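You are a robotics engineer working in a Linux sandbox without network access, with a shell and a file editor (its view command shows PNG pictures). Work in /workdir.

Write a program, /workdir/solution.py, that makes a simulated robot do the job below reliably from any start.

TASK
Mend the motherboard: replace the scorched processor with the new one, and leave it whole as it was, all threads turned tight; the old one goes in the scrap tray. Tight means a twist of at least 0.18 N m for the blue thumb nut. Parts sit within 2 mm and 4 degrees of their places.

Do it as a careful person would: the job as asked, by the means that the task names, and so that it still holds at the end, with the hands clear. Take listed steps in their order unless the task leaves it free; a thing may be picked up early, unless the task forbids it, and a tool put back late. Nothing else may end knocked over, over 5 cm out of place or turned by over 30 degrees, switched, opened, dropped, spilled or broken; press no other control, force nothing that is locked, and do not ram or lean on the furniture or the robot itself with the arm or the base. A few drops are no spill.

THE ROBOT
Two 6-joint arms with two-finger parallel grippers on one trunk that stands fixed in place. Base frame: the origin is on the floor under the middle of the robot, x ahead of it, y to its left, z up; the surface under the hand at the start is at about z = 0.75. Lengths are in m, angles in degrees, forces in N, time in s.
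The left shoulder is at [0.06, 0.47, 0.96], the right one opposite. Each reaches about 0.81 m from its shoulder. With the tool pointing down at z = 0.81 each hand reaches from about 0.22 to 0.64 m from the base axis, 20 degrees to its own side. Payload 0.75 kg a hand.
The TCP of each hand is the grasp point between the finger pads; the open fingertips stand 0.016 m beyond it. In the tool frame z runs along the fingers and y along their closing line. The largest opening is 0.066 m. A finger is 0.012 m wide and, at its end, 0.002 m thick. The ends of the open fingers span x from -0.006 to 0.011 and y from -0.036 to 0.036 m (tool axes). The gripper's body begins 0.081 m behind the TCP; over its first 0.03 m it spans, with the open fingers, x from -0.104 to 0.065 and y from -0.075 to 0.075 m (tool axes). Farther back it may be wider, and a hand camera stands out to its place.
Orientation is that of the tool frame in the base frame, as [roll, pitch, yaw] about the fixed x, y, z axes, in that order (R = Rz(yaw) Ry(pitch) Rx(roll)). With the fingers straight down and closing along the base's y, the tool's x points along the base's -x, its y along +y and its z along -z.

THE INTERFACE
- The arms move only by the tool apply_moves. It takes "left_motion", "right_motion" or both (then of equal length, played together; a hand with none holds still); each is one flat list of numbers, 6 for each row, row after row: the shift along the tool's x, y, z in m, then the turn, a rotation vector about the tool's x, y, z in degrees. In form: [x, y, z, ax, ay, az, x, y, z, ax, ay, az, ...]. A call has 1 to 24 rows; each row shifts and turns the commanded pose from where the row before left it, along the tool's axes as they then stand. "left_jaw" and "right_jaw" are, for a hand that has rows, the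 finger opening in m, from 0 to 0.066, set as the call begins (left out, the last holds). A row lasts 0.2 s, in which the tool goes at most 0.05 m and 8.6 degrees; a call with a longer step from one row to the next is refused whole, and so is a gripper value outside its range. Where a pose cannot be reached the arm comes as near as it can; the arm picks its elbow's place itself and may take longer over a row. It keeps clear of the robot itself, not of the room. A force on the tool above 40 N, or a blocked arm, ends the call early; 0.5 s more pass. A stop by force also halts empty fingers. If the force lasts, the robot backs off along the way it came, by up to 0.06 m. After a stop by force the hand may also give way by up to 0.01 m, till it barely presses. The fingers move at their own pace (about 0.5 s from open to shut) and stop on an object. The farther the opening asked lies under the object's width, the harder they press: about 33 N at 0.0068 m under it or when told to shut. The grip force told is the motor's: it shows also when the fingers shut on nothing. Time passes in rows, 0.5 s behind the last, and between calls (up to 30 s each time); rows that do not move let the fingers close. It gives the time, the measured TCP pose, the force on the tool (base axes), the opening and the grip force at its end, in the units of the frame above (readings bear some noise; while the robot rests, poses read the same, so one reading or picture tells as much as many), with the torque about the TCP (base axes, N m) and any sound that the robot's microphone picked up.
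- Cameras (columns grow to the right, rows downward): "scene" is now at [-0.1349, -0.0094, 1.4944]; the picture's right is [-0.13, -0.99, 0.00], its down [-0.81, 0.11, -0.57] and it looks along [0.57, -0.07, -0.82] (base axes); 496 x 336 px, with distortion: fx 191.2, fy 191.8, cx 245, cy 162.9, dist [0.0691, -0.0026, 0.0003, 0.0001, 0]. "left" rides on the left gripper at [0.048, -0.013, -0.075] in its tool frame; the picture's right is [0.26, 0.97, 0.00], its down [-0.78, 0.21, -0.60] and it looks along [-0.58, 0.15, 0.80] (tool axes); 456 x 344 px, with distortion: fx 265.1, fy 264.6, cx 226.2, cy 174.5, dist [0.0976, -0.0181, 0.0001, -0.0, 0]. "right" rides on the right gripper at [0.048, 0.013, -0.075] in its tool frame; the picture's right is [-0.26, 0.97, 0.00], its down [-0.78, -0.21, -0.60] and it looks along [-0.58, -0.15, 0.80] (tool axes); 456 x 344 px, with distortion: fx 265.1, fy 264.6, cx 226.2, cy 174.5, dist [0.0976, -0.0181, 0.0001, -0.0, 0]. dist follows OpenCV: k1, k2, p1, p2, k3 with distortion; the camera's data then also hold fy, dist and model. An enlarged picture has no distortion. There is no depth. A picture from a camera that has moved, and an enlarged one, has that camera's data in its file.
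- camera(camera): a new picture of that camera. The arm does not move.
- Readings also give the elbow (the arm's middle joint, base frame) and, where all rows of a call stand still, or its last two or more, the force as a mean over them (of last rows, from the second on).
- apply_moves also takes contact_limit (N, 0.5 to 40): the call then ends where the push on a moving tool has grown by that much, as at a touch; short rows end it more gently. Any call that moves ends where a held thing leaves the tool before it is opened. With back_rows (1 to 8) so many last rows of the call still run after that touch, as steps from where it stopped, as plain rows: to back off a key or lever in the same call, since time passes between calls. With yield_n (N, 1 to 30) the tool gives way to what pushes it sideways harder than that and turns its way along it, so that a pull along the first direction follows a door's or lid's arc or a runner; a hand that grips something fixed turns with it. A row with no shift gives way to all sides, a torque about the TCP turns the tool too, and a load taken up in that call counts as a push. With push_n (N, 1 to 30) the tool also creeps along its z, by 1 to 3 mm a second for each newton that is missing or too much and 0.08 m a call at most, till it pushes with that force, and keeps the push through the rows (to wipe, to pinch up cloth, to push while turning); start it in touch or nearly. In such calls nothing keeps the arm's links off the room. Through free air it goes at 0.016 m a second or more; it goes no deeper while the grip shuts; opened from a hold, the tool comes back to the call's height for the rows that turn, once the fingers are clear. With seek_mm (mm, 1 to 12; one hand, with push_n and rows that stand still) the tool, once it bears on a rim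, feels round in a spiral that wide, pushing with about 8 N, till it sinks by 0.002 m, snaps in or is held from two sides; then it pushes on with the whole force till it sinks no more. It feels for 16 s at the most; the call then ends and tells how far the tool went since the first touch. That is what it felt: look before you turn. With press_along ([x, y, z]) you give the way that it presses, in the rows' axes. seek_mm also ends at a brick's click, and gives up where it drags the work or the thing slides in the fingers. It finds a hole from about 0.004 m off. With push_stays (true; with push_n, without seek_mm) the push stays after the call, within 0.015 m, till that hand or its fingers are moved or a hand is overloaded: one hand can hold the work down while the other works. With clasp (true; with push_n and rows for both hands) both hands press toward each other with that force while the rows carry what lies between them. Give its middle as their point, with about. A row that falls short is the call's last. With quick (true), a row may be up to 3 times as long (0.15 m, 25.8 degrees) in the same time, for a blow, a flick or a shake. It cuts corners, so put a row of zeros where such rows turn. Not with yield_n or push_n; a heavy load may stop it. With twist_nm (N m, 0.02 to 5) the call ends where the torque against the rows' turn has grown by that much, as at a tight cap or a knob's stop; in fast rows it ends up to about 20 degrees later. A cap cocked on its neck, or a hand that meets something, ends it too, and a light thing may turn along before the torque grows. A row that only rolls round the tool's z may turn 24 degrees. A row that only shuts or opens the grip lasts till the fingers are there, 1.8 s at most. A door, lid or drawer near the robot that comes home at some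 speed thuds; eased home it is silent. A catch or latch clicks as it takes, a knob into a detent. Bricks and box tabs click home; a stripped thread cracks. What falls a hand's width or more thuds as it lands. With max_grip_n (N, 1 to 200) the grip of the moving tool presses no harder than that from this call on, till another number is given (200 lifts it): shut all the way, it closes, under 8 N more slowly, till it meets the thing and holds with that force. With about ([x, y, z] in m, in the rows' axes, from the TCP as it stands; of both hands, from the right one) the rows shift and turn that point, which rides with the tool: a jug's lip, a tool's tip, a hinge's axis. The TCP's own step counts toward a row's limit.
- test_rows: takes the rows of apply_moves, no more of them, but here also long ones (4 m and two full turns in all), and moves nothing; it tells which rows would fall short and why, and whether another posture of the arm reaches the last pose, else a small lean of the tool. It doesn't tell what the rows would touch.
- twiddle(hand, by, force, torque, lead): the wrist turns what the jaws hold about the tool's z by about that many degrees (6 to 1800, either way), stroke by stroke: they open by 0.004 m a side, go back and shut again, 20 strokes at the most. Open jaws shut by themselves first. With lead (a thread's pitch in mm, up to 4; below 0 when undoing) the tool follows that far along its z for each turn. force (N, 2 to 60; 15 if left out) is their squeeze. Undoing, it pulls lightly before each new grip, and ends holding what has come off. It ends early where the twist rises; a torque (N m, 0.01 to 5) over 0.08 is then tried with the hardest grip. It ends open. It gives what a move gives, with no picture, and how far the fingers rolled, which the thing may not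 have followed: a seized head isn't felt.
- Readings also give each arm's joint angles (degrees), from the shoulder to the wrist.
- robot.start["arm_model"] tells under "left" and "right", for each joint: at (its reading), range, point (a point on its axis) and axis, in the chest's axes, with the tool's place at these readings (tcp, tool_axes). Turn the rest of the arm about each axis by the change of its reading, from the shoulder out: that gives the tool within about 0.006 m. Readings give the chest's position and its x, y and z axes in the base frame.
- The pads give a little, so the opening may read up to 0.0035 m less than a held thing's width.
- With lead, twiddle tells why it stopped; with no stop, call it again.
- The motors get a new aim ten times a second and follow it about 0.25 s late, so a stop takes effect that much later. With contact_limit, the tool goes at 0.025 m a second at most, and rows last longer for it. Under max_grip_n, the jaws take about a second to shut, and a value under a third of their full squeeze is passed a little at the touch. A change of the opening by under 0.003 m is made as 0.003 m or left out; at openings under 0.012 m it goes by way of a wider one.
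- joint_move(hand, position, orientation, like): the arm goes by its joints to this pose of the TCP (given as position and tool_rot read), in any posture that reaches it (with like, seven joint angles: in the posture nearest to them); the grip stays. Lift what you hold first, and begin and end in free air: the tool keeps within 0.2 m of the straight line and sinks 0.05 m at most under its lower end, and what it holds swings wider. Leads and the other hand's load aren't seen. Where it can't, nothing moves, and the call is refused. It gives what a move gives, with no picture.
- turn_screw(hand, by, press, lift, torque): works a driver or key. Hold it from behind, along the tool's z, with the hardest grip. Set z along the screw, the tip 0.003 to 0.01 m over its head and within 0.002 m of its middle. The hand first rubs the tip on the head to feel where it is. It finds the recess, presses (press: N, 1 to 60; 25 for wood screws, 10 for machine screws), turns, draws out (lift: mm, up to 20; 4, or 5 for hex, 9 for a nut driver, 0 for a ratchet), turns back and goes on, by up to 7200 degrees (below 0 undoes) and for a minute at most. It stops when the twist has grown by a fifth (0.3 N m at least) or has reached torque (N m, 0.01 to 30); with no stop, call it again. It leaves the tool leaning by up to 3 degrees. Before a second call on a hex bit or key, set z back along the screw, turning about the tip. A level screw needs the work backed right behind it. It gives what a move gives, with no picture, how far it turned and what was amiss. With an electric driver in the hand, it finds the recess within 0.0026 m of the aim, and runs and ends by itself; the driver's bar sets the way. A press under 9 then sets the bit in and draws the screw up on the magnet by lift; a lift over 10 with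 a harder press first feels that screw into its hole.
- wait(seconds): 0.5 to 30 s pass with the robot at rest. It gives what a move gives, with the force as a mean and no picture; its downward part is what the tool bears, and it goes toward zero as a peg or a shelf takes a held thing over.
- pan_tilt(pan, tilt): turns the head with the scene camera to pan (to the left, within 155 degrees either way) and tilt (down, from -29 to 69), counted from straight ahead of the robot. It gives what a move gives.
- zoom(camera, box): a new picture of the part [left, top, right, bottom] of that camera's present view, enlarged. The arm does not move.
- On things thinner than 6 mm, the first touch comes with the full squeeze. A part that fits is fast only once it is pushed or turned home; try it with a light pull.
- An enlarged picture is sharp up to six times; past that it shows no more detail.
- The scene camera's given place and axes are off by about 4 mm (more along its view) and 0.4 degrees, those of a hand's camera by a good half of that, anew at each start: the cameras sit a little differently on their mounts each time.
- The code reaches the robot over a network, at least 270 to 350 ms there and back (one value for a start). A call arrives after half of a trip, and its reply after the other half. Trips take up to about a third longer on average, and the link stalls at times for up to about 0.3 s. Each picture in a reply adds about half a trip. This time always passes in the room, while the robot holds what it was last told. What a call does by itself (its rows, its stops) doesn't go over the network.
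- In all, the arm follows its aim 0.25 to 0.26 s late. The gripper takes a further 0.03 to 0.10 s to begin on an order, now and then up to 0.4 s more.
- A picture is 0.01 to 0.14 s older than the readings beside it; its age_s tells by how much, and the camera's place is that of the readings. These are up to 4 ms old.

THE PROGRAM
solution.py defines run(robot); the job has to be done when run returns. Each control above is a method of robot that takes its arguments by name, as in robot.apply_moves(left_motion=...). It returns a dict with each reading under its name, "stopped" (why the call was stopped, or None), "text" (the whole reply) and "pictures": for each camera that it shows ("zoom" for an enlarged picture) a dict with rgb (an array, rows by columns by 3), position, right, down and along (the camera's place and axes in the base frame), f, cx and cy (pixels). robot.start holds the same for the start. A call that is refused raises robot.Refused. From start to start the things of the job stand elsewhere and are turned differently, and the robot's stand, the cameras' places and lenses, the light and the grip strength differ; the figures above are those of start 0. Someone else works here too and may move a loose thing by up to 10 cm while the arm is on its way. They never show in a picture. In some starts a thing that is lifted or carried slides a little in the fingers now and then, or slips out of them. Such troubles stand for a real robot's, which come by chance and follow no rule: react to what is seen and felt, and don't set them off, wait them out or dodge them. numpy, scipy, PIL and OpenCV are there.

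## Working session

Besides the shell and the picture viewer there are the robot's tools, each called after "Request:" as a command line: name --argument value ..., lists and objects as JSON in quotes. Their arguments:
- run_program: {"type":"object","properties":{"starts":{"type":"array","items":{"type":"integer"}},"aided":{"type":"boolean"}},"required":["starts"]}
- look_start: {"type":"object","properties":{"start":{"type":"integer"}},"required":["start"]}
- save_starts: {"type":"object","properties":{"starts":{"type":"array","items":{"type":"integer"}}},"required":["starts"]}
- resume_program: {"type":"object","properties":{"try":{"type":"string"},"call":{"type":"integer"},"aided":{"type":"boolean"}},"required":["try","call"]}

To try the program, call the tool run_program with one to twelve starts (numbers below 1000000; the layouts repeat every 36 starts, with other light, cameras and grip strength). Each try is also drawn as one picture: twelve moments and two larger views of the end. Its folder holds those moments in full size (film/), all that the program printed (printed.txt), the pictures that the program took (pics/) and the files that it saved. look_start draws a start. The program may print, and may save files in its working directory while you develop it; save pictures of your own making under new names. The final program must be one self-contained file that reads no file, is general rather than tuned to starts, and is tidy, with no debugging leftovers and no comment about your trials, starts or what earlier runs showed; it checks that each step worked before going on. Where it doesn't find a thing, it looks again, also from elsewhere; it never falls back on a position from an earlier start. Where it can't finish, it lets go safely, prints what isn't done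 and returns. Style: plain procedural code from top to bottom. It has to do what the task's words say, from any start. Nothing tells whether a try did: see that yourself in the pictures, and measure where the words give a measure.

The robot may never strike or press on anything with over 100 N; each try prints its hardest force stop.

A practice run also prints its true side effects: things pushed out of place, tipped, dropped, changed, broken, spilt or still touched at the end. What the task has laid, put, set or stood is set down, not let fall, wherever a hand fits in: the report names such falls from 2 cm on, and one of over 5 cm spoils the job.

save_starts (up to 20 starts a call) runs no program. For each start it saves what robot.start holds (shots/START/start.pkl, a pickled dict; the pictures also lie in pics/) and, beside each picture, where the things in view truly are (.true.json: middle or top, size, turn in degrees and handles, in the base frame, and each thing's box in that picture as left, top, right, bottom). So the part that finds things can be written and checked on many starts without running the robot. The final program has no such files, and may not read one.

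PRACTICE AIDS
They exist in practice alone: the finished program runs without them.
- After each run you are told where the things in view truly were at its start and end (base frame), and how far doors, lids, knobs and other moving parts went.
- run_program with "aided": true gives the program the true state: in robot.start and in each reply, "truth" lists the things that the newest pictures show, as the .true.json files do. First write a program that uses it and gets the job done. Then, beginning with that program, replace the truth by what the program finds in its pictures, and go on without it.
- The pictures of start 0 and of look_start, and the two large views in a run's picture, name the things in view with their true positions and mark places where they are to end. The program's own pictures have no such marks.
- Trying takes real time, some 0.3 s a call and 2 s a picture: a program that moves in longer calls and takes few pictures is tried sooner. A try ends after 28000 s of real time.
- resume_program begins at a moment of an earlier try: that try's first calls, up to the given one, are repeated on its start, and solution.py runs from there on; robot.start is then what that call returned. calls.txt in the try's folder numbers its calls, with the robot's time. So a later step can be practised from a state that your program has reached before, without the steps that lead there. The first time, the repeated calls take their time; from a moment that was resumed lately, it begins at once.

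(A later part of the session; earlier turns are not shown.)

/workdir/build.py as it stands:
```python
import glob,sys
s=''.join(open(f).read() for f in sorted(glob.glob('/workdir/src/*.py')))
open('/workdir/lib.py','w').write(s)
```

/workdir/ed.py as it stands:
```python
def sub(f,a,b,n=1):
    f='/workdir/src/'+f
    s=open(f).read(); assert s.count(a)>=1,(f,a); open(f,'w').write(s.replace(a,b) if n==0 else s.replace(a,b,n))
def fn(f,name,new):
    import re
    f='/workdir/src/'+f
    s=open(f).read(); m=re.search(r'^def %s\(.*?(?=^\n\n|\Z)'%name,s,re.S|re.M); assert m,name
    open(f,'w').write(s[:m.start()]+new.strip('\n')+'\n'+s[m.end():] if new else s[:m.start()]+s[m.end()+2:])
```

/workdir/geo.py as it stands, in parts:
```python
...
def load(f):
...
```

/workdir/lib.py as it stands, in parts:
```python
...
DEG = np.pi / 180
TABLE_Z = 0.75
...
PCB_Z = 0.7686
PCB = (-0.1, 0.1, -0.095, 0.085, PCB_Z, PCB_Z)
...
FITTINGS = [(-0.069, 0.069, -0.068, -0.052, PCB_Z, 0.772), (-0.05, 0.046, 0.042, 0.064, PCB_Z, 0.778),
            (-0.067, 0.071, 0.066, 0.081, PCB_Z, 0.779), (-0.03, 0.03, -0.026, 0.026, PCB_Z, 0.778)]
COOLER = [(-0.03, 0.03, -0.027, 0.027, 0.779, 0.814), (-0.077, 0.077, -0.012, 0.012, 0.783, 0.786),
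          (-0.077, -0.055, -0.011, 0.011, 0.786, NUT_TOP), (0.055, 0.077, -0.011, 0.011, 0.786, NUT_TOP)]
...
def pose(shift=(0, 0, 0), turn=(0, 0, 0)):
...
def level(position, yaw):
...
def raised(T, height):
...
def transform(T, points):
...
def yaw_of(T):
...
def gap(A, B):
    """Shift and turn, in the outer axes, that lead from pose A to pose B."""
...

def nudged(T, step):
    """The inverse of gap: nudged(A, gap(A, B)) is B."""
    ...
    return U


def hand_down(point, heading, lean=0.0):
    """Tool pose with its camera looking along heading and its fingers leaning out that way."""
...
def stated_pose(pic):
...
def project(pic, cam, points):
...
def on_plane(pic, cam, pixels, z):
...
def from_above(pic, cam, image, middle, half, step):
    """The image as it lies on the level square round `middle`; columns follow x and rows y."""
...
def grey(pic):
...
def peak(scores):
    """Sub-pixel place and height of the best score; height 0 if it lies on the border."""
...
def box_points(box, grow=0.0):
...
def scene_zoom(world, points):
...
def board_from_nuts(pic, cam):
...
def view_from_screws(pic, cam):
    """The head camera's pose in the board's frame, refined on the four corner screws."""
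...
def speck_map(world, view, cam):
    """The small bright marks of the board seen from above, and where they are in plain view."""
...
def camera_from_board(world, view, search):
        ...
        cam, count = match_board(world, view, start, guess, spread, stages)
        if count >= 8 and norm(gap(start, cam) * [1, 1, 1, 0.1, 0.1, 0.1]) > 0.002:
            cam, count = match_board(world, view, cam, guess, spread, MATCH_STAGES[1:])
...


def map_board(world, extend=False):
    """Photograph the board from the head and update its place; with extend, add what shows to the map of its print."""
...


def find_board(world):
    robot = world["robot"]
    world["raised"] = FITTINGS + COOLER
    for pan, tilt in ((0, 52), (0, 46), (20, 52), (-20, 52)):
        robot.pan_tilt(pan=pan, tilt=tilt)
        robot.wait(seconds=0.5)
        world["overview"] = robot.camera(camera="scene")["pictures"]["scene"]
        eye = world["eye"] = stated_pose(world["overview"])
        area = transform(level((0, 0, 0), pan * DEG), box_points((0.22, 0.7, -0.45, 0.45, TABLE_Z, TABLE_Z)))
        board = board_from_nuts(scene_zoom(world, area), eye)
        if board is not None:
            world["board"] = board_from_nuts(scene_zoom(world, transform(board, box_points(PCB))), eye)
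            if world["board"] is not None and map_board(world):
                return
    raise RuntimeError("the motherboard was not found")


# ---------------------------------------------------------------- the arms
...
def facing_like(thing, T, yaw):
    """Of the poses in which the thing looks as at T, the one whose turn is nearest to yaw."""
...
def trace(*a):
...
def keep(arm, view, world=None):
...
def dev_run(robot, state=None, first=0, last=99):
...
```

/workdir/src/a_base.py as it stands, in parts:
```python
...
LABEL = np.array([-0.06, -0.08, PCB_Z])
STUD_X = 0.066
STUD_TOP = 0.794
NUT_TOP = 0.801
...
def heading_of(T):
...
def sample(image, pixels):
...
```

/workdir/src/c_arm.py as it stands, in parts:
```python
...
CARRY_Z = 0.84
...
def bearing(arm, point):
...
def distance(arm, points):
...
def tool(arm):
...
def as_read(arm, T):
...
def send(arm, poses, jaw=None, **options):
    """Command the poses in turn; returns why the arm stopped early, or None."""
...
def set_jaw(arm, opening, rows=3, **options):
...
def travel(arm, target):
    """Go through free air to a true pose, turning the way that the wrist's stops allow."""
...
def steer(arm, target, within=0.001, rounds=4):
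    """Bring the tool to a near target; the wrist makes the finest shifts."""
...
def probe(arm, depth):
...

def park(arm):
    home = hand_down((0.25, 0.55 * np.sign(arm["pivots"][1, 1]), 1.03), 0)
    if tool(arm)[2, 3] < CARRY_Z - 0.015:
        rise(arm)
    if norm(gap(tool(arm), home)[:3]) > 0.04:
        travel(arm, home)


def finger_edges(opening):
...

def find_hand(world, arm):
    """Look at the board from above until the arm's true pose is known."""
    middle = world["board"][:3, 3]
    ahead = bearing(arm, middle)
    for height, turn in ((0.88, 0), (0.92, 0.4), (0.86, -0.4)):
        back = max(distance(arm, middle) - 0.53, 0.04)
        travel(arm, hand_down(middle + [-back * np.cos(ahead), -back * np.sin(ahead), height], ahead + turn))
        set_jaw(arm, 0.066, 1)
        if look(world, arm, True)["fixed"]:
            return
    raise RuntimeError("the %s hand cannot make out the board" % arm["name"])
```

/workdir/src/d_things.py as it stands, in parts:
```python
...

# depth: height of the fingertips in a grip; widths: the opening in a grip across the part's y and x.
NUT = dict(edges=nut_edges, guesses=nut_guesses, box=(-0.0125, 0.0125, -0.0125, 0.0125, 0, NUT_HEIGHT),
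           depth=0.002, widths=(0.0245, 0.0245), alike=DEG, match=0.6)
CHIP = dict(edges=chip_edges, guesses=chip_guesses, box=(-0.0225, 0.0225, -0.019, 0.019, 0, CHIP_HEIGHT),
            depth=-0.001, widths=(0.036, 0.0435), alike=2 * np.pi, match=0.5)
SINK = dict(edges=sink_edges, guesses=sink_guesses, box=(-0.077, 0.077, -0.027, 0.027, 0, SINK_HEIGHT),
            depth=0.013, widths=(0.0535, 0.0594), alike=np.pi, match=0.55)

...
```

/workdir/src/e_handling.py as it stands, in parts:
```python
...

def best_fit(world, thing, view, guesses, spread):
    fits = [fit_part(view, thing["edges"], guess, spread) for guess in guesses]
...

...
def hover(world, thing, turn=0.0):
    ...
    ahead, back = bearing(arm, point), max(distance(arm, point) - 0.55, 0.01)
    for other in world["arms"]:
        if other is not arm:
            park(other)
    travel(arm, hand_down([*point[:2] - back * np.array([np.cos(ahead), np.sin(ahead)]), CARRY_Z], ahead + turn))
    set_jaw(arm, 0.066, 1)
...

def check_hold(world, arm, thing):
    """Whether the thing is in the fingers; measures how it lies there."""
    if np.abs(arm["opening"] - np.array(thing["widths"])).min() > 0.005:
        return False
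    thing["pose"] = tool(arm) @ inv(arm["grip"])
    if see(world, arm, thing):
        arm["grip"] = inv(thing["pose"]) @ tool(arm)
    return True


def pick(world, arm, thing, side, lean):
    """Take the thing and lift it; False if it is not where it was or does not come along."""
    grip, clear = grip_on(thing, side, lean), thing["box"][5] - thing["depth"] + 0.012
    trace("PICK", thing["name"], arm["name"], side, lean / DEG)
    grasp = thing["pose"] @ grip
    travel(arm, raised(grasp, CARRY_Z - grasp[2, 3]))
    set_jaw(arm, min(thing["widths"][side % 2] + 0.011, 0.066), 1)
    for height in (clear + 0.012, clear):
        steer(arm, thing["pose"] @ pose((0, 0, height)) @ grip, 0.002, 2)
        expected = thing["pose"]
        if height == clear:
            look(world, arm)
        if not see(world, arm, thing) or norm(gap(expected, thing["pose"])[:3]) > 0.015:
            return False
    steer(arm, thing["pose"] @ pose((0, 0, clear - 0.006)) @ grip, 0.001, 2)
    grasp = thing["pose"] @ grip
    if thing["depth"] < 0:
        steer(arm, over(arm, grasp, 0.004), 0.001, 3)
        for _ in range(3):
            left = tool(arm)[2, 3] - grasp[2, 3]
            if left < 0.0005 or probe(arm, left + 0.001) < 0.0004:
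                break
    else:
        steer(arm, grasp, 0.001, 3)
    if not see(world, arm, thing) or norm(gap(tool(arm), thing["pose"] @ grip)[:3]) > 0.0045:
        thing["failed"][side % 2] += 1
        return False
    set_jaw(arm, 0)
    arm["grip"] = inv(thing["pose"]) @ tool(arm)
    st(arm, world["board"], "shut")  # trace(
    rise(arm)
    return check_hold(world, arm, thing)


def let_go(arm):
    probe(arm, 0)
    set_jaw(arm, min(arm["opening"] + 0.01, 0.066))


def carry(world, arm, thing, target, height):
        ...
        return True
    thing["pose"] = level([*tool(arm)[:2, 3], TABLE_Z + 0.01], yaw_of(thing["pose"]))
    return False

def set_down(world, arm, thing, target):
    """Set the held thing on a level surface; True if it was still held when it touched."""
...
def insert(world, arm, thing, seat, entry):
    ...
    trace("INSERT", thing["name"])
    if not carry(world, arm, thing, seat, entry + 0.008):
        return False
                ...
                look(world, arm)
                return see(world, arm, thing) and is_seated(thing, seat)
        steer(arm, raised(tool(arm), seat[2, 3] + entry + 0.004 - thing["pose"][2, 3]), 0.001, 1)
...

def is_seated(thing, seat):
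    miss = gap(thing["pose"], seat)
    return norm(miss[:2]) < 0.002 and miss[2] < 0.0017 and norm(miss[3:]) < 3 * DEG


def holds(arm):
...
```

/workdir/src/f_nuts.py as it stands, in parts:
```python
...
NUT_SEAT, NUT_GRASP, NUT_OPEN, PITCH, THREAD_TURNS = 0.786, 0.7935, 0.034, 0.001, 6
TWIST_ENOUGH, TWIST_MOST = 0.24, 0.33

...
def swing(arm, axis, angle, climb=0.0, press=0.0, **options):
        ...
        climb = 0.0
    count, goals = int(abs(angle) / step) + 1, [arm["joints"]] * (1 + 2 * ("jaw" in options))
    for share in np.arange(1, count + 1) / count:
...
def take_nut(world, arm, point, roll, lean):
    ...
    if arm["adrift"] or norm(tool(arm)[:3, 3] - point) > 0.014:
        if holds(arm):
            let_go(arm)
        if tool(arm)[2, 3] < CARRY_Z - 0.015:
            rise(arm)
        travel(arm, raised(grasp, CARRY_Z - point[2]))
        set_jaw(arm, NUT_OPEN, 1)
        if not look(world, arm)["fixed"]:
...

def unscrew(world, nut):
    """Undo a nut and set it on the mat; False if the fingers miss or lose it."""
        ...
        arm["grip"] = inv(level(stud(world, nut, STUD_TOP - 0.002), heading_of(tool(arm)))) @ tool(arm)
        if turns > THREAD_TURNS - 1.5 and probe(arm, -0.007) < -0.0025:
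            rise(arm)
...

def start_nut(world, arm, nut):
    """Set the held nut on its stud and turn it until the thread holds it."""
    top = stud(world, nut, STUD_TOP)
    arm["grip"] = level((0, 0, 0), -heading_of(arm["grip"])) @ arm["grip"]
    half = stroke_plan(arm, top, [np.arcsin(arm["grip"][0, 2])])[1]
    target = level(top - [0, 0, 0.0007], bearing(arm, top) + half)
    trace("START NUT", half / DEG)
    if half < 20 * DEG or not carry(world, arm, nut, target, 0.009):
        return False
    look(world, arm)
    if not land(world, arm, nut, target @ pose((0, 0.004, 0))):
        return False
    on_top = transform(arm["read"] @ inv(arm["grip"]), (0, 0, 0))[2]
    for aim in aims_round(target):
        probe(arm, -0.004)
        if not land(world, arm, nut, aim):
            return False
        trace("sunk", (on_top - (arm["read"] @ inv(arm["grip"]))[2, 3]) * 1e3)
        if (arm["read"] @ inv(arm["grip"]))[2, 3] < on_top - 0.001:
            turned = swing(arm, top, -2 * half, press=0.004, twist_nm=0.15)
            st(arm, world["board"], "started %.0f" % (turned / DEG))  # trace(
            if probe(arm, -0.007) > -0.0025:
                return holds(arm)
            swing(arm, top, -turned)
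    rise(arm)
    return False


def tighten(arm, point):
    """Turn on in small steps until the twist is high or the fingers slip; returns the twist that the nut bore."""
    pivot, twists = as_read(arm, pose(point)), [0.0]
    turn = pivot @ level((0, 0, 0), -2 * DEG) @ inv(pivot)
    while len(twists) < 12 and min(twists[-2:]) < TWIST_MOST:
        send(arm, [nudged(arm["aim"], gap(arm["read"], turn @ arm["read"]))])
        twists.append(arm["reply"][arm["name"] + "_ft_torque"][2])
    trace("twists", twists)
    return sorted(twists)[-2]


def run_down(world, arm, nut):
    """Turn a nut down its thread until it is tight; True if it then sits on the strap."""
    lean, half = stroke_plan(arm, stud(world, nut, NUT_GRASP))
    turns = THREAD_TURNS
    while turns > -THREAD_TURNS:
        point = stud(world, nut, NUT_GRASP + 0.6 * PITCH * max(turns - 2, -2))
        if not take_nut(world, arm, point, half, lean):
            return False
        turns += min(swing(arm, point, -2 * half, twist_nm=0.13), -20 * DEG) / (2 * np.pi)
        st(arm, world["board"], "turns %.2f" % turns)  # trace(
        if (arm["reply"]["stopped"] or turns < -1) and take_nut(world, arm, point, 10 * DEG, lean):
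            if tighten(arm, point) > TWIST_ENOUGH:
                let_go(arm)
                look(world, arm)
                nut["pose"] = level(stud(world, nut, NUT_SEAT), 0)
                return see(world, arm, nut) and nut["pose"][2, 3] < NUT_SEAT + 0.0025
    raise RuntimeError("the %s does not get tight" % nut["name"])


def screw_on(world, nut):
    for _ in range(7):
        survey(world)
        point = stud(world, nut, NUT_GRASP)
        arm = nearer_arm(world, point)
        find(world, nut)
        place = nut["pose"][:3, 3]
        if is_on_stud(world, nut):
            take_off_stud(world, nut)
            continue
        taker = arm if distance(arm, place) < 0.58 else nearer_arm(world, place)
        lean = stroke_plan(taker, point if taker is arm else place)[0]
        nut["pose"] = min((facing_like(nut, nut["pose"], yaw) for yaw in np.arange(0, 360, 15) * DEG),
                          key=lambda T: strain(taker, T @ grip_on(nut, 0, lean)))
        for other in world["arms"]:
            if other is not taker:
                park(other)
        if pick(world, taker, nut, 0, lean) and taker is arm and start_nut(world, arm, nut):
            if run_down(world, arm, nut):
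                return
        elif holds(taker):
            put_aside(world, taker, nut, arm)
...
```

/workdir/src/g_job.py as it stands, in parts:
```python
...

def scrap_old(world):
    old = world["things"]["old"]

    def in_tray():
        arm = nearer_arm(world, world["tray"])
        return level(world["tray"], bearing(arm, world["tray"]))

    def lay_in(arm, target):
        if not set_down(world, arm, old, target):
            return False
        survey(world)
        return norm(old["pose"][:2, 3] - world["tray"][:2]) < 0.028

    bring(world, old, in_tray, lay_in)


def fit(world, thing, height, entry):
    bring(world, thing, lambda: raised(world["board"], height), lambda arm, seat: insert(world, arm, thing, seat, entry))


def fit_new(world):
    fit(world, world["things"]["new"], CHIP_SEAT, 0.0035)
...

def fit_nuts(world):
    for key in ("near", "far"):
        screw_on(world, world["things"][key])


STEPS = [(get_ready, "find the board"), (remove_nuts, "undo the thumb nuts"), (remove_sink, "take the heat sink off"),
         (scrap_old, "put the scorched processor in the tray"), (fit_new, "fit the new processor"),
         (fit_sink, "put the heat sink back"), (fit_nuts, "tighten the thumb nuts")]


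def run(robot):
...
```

```bash
cd /workdir && cat > /tmp/e1.py <<'EOF'
from ed import sub, fn
# ---- board re-finding
fn('b_board.py','map_board','''
def search_board(world):
    """Roughly where the dark rectangle of the board is now."""
    step, half = 0.002, 0.25
    pic = scene_zoom(world, box_points((-half, half, -half, half, PCB_Z, PCB_Z)) + world["board"][:3, 3])
    y, x = np.mgrid[-55:56, -55:56] * step
    shape = np.float32((x > PCB[0]) & (x < PCB[1]) & (y > PCB[2]) & (y < PCB[3]))
    dark, options = -np.log(cv2.GaussianBlur(grey(pic), (0, 0), 1) + 20), []
    for turn in np.arange(-75, 76) * DEG:
        board = world["board"] @ level((0, 0, 0), turn)
        top = from_above(pic, inv(board) @ world["eye"], dark, (0, 0, PCB_Z), half, step)
        place, score = peak(cv2.matchTemplate(top, shape, cv2.TM_CCOEFF_NORMED))
        options.append((score, board @ pose([*(place + 55) * step - half, 0])))
    trace("search_board", *max(options, key=lambda option: option[0]))
    return max(options, key=lambda option: option[0])[1]


def map_board(world, board, extend=False):
    """Photograph the board from the head at about this place and note where exactly it is.

    The first picture becomes the map of its print; with extend, what shows now is added to the map.
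    """
    view = dict(pic=scene_zoom(world, transform(board, box_points(PCB, 0.004))), hidden=0)
    cam = view_from_screws(view["pic"], inv(board) @ world["eye"])
    keep(None, dict(view, cam=cam))
    if cam is None:
        return False
    seen, free = speck_map(world, view, cam)
    if "specks" in world:
        known, known_free = world["specks"]
        if extend:
            world["specks"] = np.where(known_free, known, seen), known_free | free
        middle = on_plane(view["pic"], world["eye"], project(view["pic"], cam, (0, 0, PCB_Z)), PCB_Z)[0]
        trace("board", gap(world["board"], level(middle * [1, 1, 0], yaw_of(world["eye"] @ inv(cam)))))
        world["board"] = level(middle * [1, 1, 0], yaw_of(world["eye"] @ inv(cam)))
    else:
        world.update(board=board, eye=board @ cam, specks=(seen, free))
    return True


def track_board(world, extend=False):
    if not map_board(world, world["board"], extend):
        board = search_board(world)
        if not map_board(world, board, extend) and apart(board, world["board"]) > 0.005:
            world["board"] = board
''')
fn('b_board.py','find_board','''
def find_board(world):
    robot = world["robot"]
    world["raised"] = FITTINGS + COOLER
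    for pan, tilt in ((0, 52), (0, 46), (20, 52), (-20, 52)):
        robot.pan_tilt(pan=pan, tilt=tilt)
        robot.wait(seconds=0.5)
        world["overview"] = robot.camera(camera="scene")["pictures"]["scene"]
        eye = world["eye"] = stated_pose(world["overview"])
        area = transform(level((0, 0, 0), pan * DEG), box_points((0.22, 0.7, -0.45, 0.45, TABLE_Z, TABLE_Z)))
        board = board_from_nuts(scene_zoom(world, area), eye)
        if board is not None:
            board = board_from_nuts(scene_zoom(world, transform(board, box_points(PCB))), eye)
        if board is not None and map_board(world, board):
            return
    raise RuntimeError("the motherboard was not found")
''')
sub('a_base.py','''def nudged(T, step):''','''def apart(A, B):
    """About how far a point 0.1 m from the origin moves between two poses."""
    return norm(gap(A, B) * [1, 1, 1, 0.1, 0.1, 0.1])


def nudged(T, step):''')
sub('b_board.py','norm(gap(start, cam) * [1, 1, 1, 0.1, 0.1, 0.1]) > 0.002','apart(start, cam) > 0.002')
EOF
python3 -c "exec(open('/tmp/e1.py').read())"; python3 build.py; cat > t21.py <<'EOF'
import pickle,glob,sys,numpy as np
from lib import *
import lib
lib.trace=lambda *a:None
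for run in sys.argv[1:]:
    out=[]
    for f in sorted(glob.glob('runs/%s/views/*.pkl'%run)):
        v=pickle.load(open(f,'rb'))
        if 'name' not in v and 'board' in v and 'hidden' not in v:
            lib.scene_zoom=lambda w,p:v['pic']
            w=dict(board=v['board']@level((0.05,-0.06,0),0.4),eye=v['cam'])
            g=gap(v['board'],search_board(w)); out.append('(%.1f %.1f %.1f)'%(g[0]*1e3,g[1]*1e3,g[5]/DEG))
    print(run,*out)
EOF
python3 t21.py 029_start12 029_start0 029_start6 029_start2 029_start3 029_start15 029_start21
```

```text
029_start12 (-2.3 -0.9 -0.1) (-2.4 -1.0 -0.1) (-7.0 -10.4 -4.1) (-7.6 -10.6 -3.1) (-7.6 -10.5 -3.1) (-7.6 -10.6 -3.1) (-7.7 -10.6 -3.1) (-7.7 -10.6 -3.1) (-7.6 -10.6 -3.1) (-7.1 -10.5 -4.1) (-7.3 -10.3 -4.1)
029_start0 (-2.7 -0.8 0.9) (-2.7 -0.7 0.9) (-2.8 -0.8 0.9) (-2.8 -0.9 0.9) (-2.8 -0.9 0.9) (-2.9 -0.8 0.9) (-2.9 -0.9 0.9) (-2.6 -0.8 0.9) (-2.7 -0.9 0.9) (-2.8 -1.2 0.9)
029_start6 (-1.4 0.5 -0.1) (-1.2 0.6 -0.1) (-1.3 0.6 -0.1) (-1.3 0.6 -0.1) (-1.3 0.6 0.9) (-1.4 0.5 -0.1) (-1.3 0.6 -0.1) (-1.4 0.6 -0.1) (-1.3 0.7 0.9) (-1.2 0.6 -0.1) (-1.3 0.5 -0.1) (-1.2 0.6 -0.1)
029_start2 (-2.3 -2.1 0.9) (-2.2 -2.0 0.9) (-2.4 -2.4 -0.1) (-2.2 -2.1 0.9) (-2.4 -2.2 0.9) (-2.3 -2.2 0.9) (-2.5 -2.4 -0.1) (-2.4 -2.2 0.9) (-2.3 -2.2 0.9) (-2.3 -2.1 0.9) (-2.4 -2.3 -0.1) (-2.2 -2.1 0.9)
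029_start3 (-2.5 -0.6 -0.1) (-2.6 -0.6 -0.1) (-2.5 -0.5 -0.1) (-2.3 -0.5 -0.1) (-2.5 -0.5 -0.1) (-2.5 -0.6 -0.1) (-2.7 -0.5 -0.1) (-2.2 -0.5 -0.1) (-2.7 -0.5 -0.1) (-2.3 -0.5 -0.1)
029_start15 (-2.2 0.8 -0.1) (-2.2 0.6 -0.1) (-2.4 0.7 -0.1) (-2.3 0.7 -0.1) (-2.4 0.7 -0.1) (-2.4 0.7 -0.1) (-2.4 0.7 -0.1) (-2.4 0.7 -0.1) (-2.4 0.7 -0.1) (-2.5 0.7 -0.1) (-2.2 0.7 -0.1) (-2.4 0.7 -0.1) (-2.3 0.8 -0.1)
029_start21 (-1.7 -0.1 0.9) (-1.7 0.0 0.9) (-5.3 2.4 -2.1) (-4.0 5.4 -3.1) (-5.3 2.4 -2.1) (-5.2 2.3 -2.1) (-5.2 2.3 -2.1)
```

```bash
cd /workdir && cat > /tmp/e2.py <<'EOF'
from ed import sub, fn
sub('c_arm.py','''        travel(arm, home)
''','''        travel(arm, home)
        arm["adrift"] = True
''')
fn('c_arm.py','find_hand','''
def find_hand(world, arm):
    """Look at the board from above until the arm's true pose is known."""
    for height, turn in ((0.88, 0), (0.92, 0.4), (0.86, -0.4), (0.9, 0)):
        board = world["board"]
        ahead, back = bearing(arm, board[:3, 3]), max(distance(arm, board[:3, 3]) - 0.53, 0.04)
        travel(arm, hand_down(board[:3, 3] + [-back * np.cos(ahead), -back * np.sin(ahead), height], ahead + turn))
        set_jaw(arm, 0.066, 1)
        fixed = look(world, arm, True)["fixed"]
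        park(arm)
        track_board(world)
        if fixed and apart(board, world["board"]) < 0.002:
            arm["usual"] = arm["error"]
            return
    raise RuntimeError("the %s hand cannot make out the board" % arm["name"])
''')
sub('g_job.py','''        find_hand(world, arm)
        park(arm)
''','''        find_hand(world, arm)
''')
sub('e_handling.py','''        park(arm)
    map_board(world, extend)
''','''        park(arm)
        arm["error"] = arm["usual"]
    track_board(world, extend)
''')
fn('e_handling.py','pick','''
def pick(world, arm, thing, side, lean):
    """Take the thing and lift it; False if it is not where it was or does not come along."""
    grip, clear = grip_on(thing, side, lean), thing["box"][5] - thing["depth"] + 0.012
    trace("PICK", thing["name"], arm["name"], side, lean / DEG)
    make_room(world, arm)
    grasp = thing["pose"] @ grip
    travel(arm, raised(grasp, CARRY_Z - grasp[2, 3]))
    set_jaw(arm, min(thing["widths"][side % 2] + 0.011, 0.066), 1)
    for height in (clear + 0.012, clear):
        steer(arm, thing["pose"] @ pose((0, 0, height)) @ grip, 0.002, 2)
        expected = thing["pose"]
        if is_on_board(world, expected):
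            look(world, arm)
        if not see(world, arm, thing) or norm(gap(expected, thing["pose"])[:3]) > 0.015:
            return False
    steer(arm, thing["pose"] @ pose((0, 0, clear - 0.006)) @ grip, 0.001, 2)
    grasp = thing["pose"] @ grip
    if thing["depth"] < 0:
        steer(arm, over(arm, grasp, 0.004), 0.001, 3)
        for _ in range(3):
            left = tool(arm)[2, 3] - grasp[2, 3]
            if left < 0.0005 or probe(arm, left + 0.001) < 0.0004:
                break
    else:
        steer(arm, grasp, 0.001, 3)
    if not see(world, arm, thing) or norm(gap(tool(arm), thing["pose"] @ grip)[:3]) > 0.0045:
        thing["failed"][side % 2] += 1
        return False
    set_jaw(arm, 0)
    arm["grip"], height = inv(thing["pose"]) @ tool(arm), tool(arm)[2, 3]
    st(arm, world["board"], "shut")  # trace(
    rise(arm, height + 0.018)
    if tool(arm)[2, 3] < height + 0.005:
        let_go(arm)
        return False
    rise(arm)
    return check_hold(world, arm, thing)
''')
sub('e_handling.py','''def best_fit(''','''def make_room(world, arm):
    for other in world["arms"]:
        if other is not arm:
            park(other)


def best_fit(''')
sub('e_handling.py','''    for other in world["arms"]:
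        if other is not arm:
            park(other)
    travel(''','''    make_room(world, arm)
    travel(''')
sub('e_handling.py','''        for other in world["arms"]:
            if other is not arm:
                park(other)
''','')
sub('g_job.py','''        for other in world["arms"]:
            if other is not arm:
                park(other)
''','')
fn('e_handling.py','check_hold','''
def check_hold(world, arm, thing):
    """Whether the thing is in the fingers; measures how it lies there."""
    if np.abs(arm["opening"] - np.array(thing["widths"])).min() > 0.005:
        thing.update(pose=level([*tool(arm)[:2, 3], TABLE_Z + 0.01], yaw_of(thing["pose"])), known=False)
        return False
    thing["pose"] = tool(arm) @ inv(arm["grip"])
    if see(world, arm, thing):
        arm["grip"] = inv(thing["pose"]) @ tool(arm)
    return True
''')
fn('e_handling.py','carry','''
def carry(world, arm, thing, target, height, shows_target):
    """Bring the held thing to this height over the target; False if it is lost or the target is not there."""
    T = target @ arm["grip"]
    if not travel(arm, raised(T, CARRY_Z - T[2, 3])):
        set_jaw(arm, 0, 1)
        there = shows_target(look(world, arm))
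        steer(arm, raised(T, height + 0.012), 0.003, 1)
        there |= shows_target(look(world, arm))
    if not check_hold(world, arm, thing) or arm["adrift"] or not there:
        return False
    steer(arm, raised(target, height) @ arm["grip"], 0.002, 3)
    return True


def shows_board(view):
    return view["fixed"]
''')
fn('e_handling.py','set_down','''
def set_down(world, arm, thing, target, shows_target=bool):
    """Set the held thing on a level surface; True if it was still held when it touched."""
    trace("SET DOWN", thing["name"], target)
    if not carry(world, arm, thing, target, 0.009, shows_target):
        return False
    touch_down(arm)
    held = check_hold(world, arm, thing)
    let_go(arm)
    rise(arm)
    thing["failed"] = np.zeros(2)
    return held
''')
sub('e_handling.py','carry(world, arm, thing, seat, entry + 0.008)','carry(world, arm, thing, seat, entry + 0.008, shows_board)')
fn('e_handling.py','is_seated','''
def is_seated(thing, seat):
    miss = gap(seat, facing_like(thing, thing["pose"], yaw_of(seat)))
    return norm(miss[:2]) < 0.002 and miss[2] < 0.0017 and norm(miss[3:]) < 3 * DEG
''')
EOF
python3 -c "exec(open('/tmp/e2.py').read())"; for r in runs/029* runs/028*33; do echo $r; grep -B12 -E "^STEP [56]" $r/trace.txt | grep "^see" | awk '{k=$2; a[k]=$0} END{for(k in a) print a[k]}' | sed -E 's/<[^>]*> board//; s/hand.*//'; grep -A8 -E "^STEP [23]" $r/trace.txt | grep "^see" | sed -E 's/<[^>]*> board//; s/hand.*/(hover)/'; done
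```

```text
runs/029_start0
see heat sink 0.7079  <0.6 0.3 779.2 yaw -0.5 tilt 1.5> 
see new processor 0.8784  <-0.6 -0.3 774.3 yaw 0.4 tilt 1.1> 
see heat sink 0.6871  <0.2 -0.4 779.1 yaw -0.1 tilt 3.5> (hover)
see scorched processor 0.8897  <0.3 -0.9 776.1 yaw -0.4 tilt 1.1> (hover)
runs/029_start1
see heat sink 0.8512  <0.3 -0.5 779.9 yaw 0.5 tilt 0.4> (hover)
see scorched processor 0.8683  <0.4 -0.7 775.7 yaw -0.0 tilt 0.8> (hover)
runs/029_start12
see heat sink 0.8696  <-1.0 0.6 781.4 yaw -0.2 tilt 0.7> 
see new processor 0.973  <-0.5 0.1 774.7 yaw 0.2 tilt 0.3> 
see heat sink 0.932  <0.5 -0.2 780.4 yaw -0.6 tilt 1.1> (hover)
see scorched processor 0.9662  <-0.6 -0.3 775.4 yaw -0.3 tilt 1.2> (hover)
runs/029_start15
see heat sink 0.7684  <-0.7 -0.1 779.2 yaw -0.1 tilt 1.9> 
see new processor 0.9932  <0.1 -0.2 774.6 yaw 0.0 tilt 0.3> 
see heat sink 0.8054  <-0.0 -0.7 779.4 yaw -0.2 tilt 4.7> (hover)
see scorched processor 0.9655  <-0.4 -0.7 775.3 yaw 0.2 tilt 0.4> (hover)
runs/029_start2
see heat sink 0.9167  <-1.6 0.0 780.4 yaw -0.5 tilt 0.4> 
see new processor 0.8784  <-0.6 -0.2 774.7 yaw -0.4 tilt 0.4> 
see heat sink 0.8854  <-1.4 -0.1 780.8 yaw 0.1 tilt 0.4> (hover)
see scorched processor 0.9581  <-0.4 -0.2 776.2 yaw -0.1 tilt 1.6> (hover)
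runs/029_start21
runs/029_start3
see heat sink 0.7705  <0.6 -1.1 779.3 yaw 0.4 tilt 0.8> 
see new processor 0.8581  <-0.2 -0.0 774.0 yaw -0.1 tilt 0.5> 
see heat sink 0.8161  <0.2 -0.7 779.9 yaw 0.4 tilt 3.3> (hover)
see scorched processor 0.8503  <0.4 -0.6 775.6 yaw -0.1 tilt 0.9> (hover)
runs/029_start6
see heat sink 0.8734  <0.5 0.2 779.8 yaw -0.2 tilt 0.4> 
see new processor 1  <-0.6 0.6 774.8 yaw 0.1 tilt 0.2> 
see heat sink 0.8359  <1.5 0.6 777.3 yaw 1.1 tilt 3.5> (hover)
see scorched processor 0.9281  <0.3 -0.5 775.6 yaw 0.1 tilt 0.2> (hover)
runs/028_start33
see heat sink 0.8222  <-0.8 -1.1 779.3 yaw -0.4 tilt 0.4> 
see new processor 0.9524  <-0.2 0.2 774.3 yaw -0.0 tilt 0.4> 
see heat sink 0.795  <-0.9 -0.3 779.9 yaw -0.8 tilt 0.3> (hover)
see scorched processor 0.9341  <-0.1 -0.6 775.4 yaw 0.1 tilt 0.5> (hover)
```

```bash
cd /workdir && cat > /tmp/e3.py <<'EOF'
from ed import sub, fn
sub('e_handling.py','''thing.update(pose=level([*tool(arm)[:2, 3], TABLE_Z + 0.01], yaw_of(thing["pose"])), known=False)''','''thing["pose"] = level([*tool(arm)[:2, 3], TABLE_Z + 0.01], yaw_of(thing["pose"]))''')
fn('e_handling.py','carry','''
def carry(world, arm, thing, target, height, shows_target):
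    """Bring the held thing to this height over the target; False if it is lost or the target is not there."""
    T, views = target @ arm["grip"], []
    if not travel(arm, raised(T, CARRY_Z - T[2, 3])):
        views.append(look(world, arm))
        steer(arm, raised(T, height + 0.012), 0.003, 1)
        views.append(look(world, arm))
    if not check_hold(world, arm, thing) or not any(map(shows_target, views)):
        return False
    steer(arm, raised(target, height) @ arm["grip"], 0.002, 3)
    return True
''')
fn('e_handling.py','is_seated','''
def is_seated(thing, seat):
    miss = gap(seat, facing_like(thing, thing["pose"], yaw_of(seat)))
    return norm(miss[:2]) < 1.5 * thing["slack"] and miss[2] < thing["slack"] and norm(miss[3:]) < 3.5 * DEG
''')
sub('d_things.py','''# depth: height of the fingertips in a grip; widths: the opening in a grip across the part's y and x.
''','''# depth: height of the fingertips in a grip; widths: the opening in a grip across the part's y and x;
# alike: the turn after which it looks the same; match: the share of its edges that must be found;
# slack: how far above its seat it may be measured.
''')
sub('d_things.py','match=0.5)','match=0.5, slack=0.0013)')
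sub('d_things.py','match=0.55)','match=0.55, slack=0.0035)')
sub('f_nuts.py','''[arm["joints"]] * (1 + 2 * ("jaw" in options))''','''[arm["joints"]] * (5 if "twist_nm" in options else 3 if options else 1)''')
sub('f_nuts.py','''def unscrew(''','''def comes_off(arm):
    return probe(arm, -0.009) < -0.0018


def unscrew(''')
sub('f_nuts.py','and probe(arm, -0.007) < -0.0025:','and comes_off(arm):')
fn('f_nuts.py','start_nut','''
def start_nut(world, arm, nut):
    """Set the held nut on its stud and turn it until the thread holds it."""
    top = stud(world, nut, STUD_TOP)
    arm["grip"] = level((0, 0, 0), -heading_of(arm["grip"])) @ arm["grip"]
    half = stroke_plan(arm, top, [np.arcsin(arm["grip"][0, 2])])[1]
    target = level(top - [0, 0, 0.0007], bearing(arm, top) + half)
    trace("START NUT", half / DEG)
    if half < 20 * DEG or not carry(world, arm, nut, target, 0.009, shows_board):
        return False
    look(world, arm)
    for aim in aims_round(target):
        if not land(world, arm, nut, aim):
            return False
        miss = nut["pose"][:3, 3] - top
        trace("sunk", miss * 1e3)
        if norm(miss[:2]) + miss[2] < 0.0005:
            turned = swing(arm, top, -2 * half, press=0.004, twist_nm=TWIST_STOP)
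            st(arm, world["board"], "started %.0f" % (turned / DEG))  # trace(
            if not comes_off(arm):
                return holds(arm)
            swing(arm, top, -turned)
        steer(arm, raised(target, 0.006) @ arm["grip"], 0.002, 1)
    rise(arm)
    return False
''')
fn('f_nuts.py','tighten','''
def tighten(arm, point):
    """Turn on in small steps until the twist is high or the fingers slip; returns the twist that the nut bore."""
    pivot, twists = as_read(arm, pose(point)), [0.0]
    turn = pivot @ level((0, 0, 0), -2 * DEG) @ inv(pivot)
    both = []  # trace(
    while len(twists) < 15 and min(twists[-2:]) < TWIST_MOST:
        send(arm, [nudged(arm["aim"], gap(arm["read"], turn @ arm["read"]))])
        torque = np.array(arm["reply"][arm["name"] + "_ft_torque"])
        twists.append(min(torque[2], -torque @ arm["read"][:3, 2]))
        both.append([torque[2], -torque @ arm["read"][:3, 2]])  # trace(
    trace("twists", *np.array(both).T)
    return sorted(twists)[-2]
''')
fn('f_nuts.py','run_down','''
def run_down(world, arm, nut):
    """Turn a nut down its thread until it is tight; True if it then sits on the strap.

    A nut that binds too high, or never gets tight, is taken off again.
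    """
    lean, half = stroke_plan(arm, stud(world, nut, NUT_GRASP))
    turns = np.clip((nut["pose"][2, 3] - NUT_SEAT) / PITCH, 0, THREAD_TURNS)
    while turns > -THREAD_TURNS:
        point = stud(world, nut, NUT_GRASP + 0.6 * PITCH * max(turns - 2, -2))
        if not take_nut(world, arm, point, half, lean):
            return False
        turns += min(swing(arm, point, -2 * half, twist_nm=TWIST_STOP), -20 * DEG) / (2 * np.pi)
        st(arm, world["board"], "turns %.2f" % turns)  # trace(
        if (arm["reply"]["stopped"] or turns < -1.5) and is_tight(world, arm, nut):
            if not see(world, arm, nut):
                find(world, nut)
            if nut["pose"][2, 3] < NUT_SEAT + 0.003:
                return True
            break
    take_off_stud(world, nut)
    return False
''')
sub('f_nuts.py','''def run_down(''','''def is_tight(world, arm, nut):
    """Grip the nut afresh and tighten it; the fingers end open."""
    point = stud(world, nut, NUT_GRASP - PITCH)
    gripped = take_nut(world, arm, point, 10 * DEG, stroke_plan(arm, point)[0])
    tight = gripped and tighten(arm, point) > TWIST_ENOUGH
    let_go(arm)
    if tight:
        look(world, arm)
        nut["pose"] = level(stud(world, nut, NUT_SEAT), 0)
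    return tight


def run_down(''')
fn('f_nuts.py','screw_on','''
def screw_on(world, nut):
    for _ in range(9):
        survey(world)
        point = stud(world, nut, NUT_GRASP)
        arm = nearer_arm(world, point)
        find(world, nut)
        if not is_on_stud(world, nut):
            place = nut["pose"][:3, 3]
            taker = arm if distance(arm, place) < 0.58 else nearer_arm(world, place)
            lean = stroke_plan(taker, point if taker is arm else place)[0]
            nut["pose"] = min((facing_like(nut, nut["pose"], yaw) for yaw in np.arange(0, 360, 15) * DEG),
                              key=lambda T: strain(taker, T @ grip_on(nut, 0, lean)))
            if not (pick(world, taker, nut, 0, lean) and taker is arm and start_nut(world, arm, nut)):
                if holds(taker):
                    put_aside(world, taker, nut, arm)
                continue
        if run_down(world, arm, nut):
            return
    raise RuntimeError("the %s could not be screwed on" % nut["name"])
''')
sub('f_nuts.py','TWIST_ENOUGH, TWIST_MOST = 0.24, 0.33','TWIST_STOP, TWIST_ENOUGH, TWIST_MOST = 0.15, 0.24, 0.33')
sub('a_base.py','STUD_X = 0.066\n','STUD_X = 0.0665\n')
sub('c_arm.py','''    if tool(arm)[2, 3] < CARRY_Z - 0.015:
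        rise(arm)
    if norm(gap(tool(arm), home)''','''    if holds(arm):
        touch_down(arm)
        let_go(arm)
    if tool(arm)[2, 3] < CARRY_Z - 0.015:
        rise(arm)
    if norm(gap(tool(arm), home)''')
fn('g_job.py','scrap_old','''
def scrap_old(world):
    old = world["things"]["old"]

    def in_tray():
        return level(world["tray"], bearing(nearer_arm(world, world["tray"]), world["tray"]))

    def shows_tray(view):
        pixels = project(view["pic"], view["cam"], circle(0.042, 0, 36)[None, :, 0] + world["tray"])
        red, free = sample(layer(view, "red"), pixels) > 0.15, sample(1 - view["hidden"], pixels) > 0
        trace("tray", red.sum(), free.sum())
        return red.sum() > 0.6 * free.sum()

    def lay_in(arm, target):
        if not set_down(world, arm, old, target, shows_tray):
            return False
        survey(world)
        return norm(old["pose"][:2, 3] - world["tray"][:2]) < 0.028

    bring(world, old, in_tray, lay_in)
''')
fn('g_job.py','fit_nuts','''
def fit_nuts(world):
    first, second = world["things"]["near"], world["things"]["far"]
    screw_on(world, first)
    screw_on(world, second)
    survey(world)
    trace("RETIGHTEN")
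    if not is_tight(world, nearer_arm(world, stud(world, first, 0)), first):
        screw_on(world, first)
''')
sub('g_job.py','''        if holds(arm):
            touch_down(arm)
            let_go(arm)
''','')
EOF
python3 -c "exec(open('/tmp/e3.py').read())"; grep -n "touch_down" src/*.py
```

```text
src/c_arm.py:230:def touch_down(arm):
src/c_arm.py:254:        touch_down(arm)
src/e_handling.py:243:    touch_down(arm)
src/e_handling.py:274:            touch_down(arm)
```

```bash
cd /workdir && cat > /tmp/e4.py <<'EOF'
from ed import sub, fn
sub('f_nuts.py','miss[2] < 0.0005:','miss[2] < 0.0018:')
fn('e_handling.py','holds','')
fn('e_handling.py','let_go','')
fn('c_arm.py','touch_down','''
def touch_down(arm):
    return any(probe(arm, 0.005) < 0.0012 for _ in range(24))


def holds(arm):
    return arm["reply"][arm["name"] + "_grip_force"] > 5 and arm["opening"] > 0.003


def let_go(arm):
    probe(arm, 0)
    set_jaw(arm, min(arm["opening"] + 0.01, 0.066))
''')
EOF
python3 -c "exec(open('/tmp/e4.py').read())"; cat > build.py <<'EOF'
import glob,sys
files=sorted(glob.glob('/workdir/src/*.py'))
s=''.join(open(f).read() for f in files)
open('/workdir/lib.py','w').write(s)
mode=sys.argv[1] if len(sys.argv)>1 else ''
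if mode=='dev':
    open('/workdir/solution.py','w').write(s+'\ndef run(robot): dev_run(robot)\n')
if mode=='resume':
    open('/workdir/solution.py','w').write(s+'\ndef run(robot): dev_run(robot,%r,%s,%s)\n'%('/workdir/runs/%s/s%s.pkl'%(sys.argv[2],sys.argv[3]),sys.argv[3],sys.argv[4] if len(sys.argv)>4 else 99))
    t=[l.split()[-1] for l in open('/workdir/runs/%s/trace.txt'%sys.argv[2]) if l.startswith('STEP '+sys.argv[3])]
    print(t);print(*[l[:80] for l in open('/workdir/runs/%s/calls.txt'%sys.argv[2]) if 'wait' in l],sep='')
if mode in('final','check'):
    s=''.join(l for f in files[:-1] for l in open(f) if 'trace(' not in l and 'keep(' not in l)
    compile(s,'final','exec')
    open('/workdir/solution.py' if mode=='final' else '/tmp/final.py','w').write(s)
EOF
cat > lint.py <<'EOF'
import ast,sys,builtins
s=open(sys.argv[1]).read();t=ast.parse(s)
top=set()
for n in t.body:
    if isinstance(n,ast.FunctionDef): top.add(n.name)
    elif isinstance(n,(ast.Import,ast.ImportFrom)): top|={(a.asname or a.name) for a in n.names}
    else: top|={x.id for x in ast.walk(n) if isinstance(x,ast.Name) and isinstance(x.ctx,ast.Store)}
used={x.id for x in ast.walk(t) if isinstance(x,ast.Name) and isinstance(x.ctx,ast.Load)}
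print('unused top:',top-used-{'run'})
for n in t.body:
    if isinstance(n,ast.FunctionDef):
        loc={x.id for x in ast.walk(n) if isinstance(x,ast.Name) and isinstance(x.ctx,ast.Store)}|{x.arg for x in ast.walk(n) if isinstance(x,ast.arg)}|{x.name for x in ast.walk(n) if isinstance(x,ast.FunctionDef) and x is not n}
        ld={x.id for x in ast.walk(n) if isinstance(x,ast.Name) and isinstance(x.ctx,ast.Load)}
        if ld-loc-top-set(dir(builtins)): print('UNDEFINED',n.name,ld-loc-top-set(dir(builtins)))
        if loc-ld-{'_'}: print('unused',n.name,loc-ld-{'_'})
        if loc&top: print('shadows',n.name,loc&top)
print('lines',s.count('\n'),'long',[i+1 for i,l in enumerate(s.split('\n')) if len(l)>120])
EOF
python3 build.py check && python3 lint.py /tmp/final.py && python3 build.py dev; df -h . | tail -1; du -sh runs
```

```text
unused top: set()
shadows hand_down {'lean'}
shadows project {'s', 'y', 'x'}
shadows from_above {'y', 'x'}
shadows peak {'y', 'x'}
shadows box_points {'y', 'x'}
shadows solve_pose {'fit'}
shadows polyline {'s'}
shadows find_edges {'s'}
shadows match_board {'s'}
shadows search_board {'y', 'x'}
shadows misreading {'swing'}
shadows line_to {'swing'}
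shadows send {'swing', 'x'}
shadows finger_edges {'s', 'x'}
shadows finger_solids {'s', 'y', 'x'}
shadows calibrate_camera {'x'}
shadows rectangle {'y', 'x'}
shadows match_edges {'s'}
shadows sightings {'y', 'x'}
shadows best_fit {'fit'}
shadows see {'fit'}
shadows crowding {'s', 'y', 'x'}
shadows grip_on {'lean'}
shadows plan_grip {'lean'}
shadows pick {'lean'}
shadows bring {'s', 'x', 'lean'}
shadows stroke_plan {'s', 'lean'}
shadows take_nut {'lean'}
shadows unscrew {'lean'}
shadows run_down {'lean'}
shadows screw_on {'lean'}
shadows clear_off {'lean'}
UNDEFINED run {'trouble'}
lines 1541 long [973, 1505]
/dev/vda        252G  3.7G   78G   5% /
2.3G	runs
```

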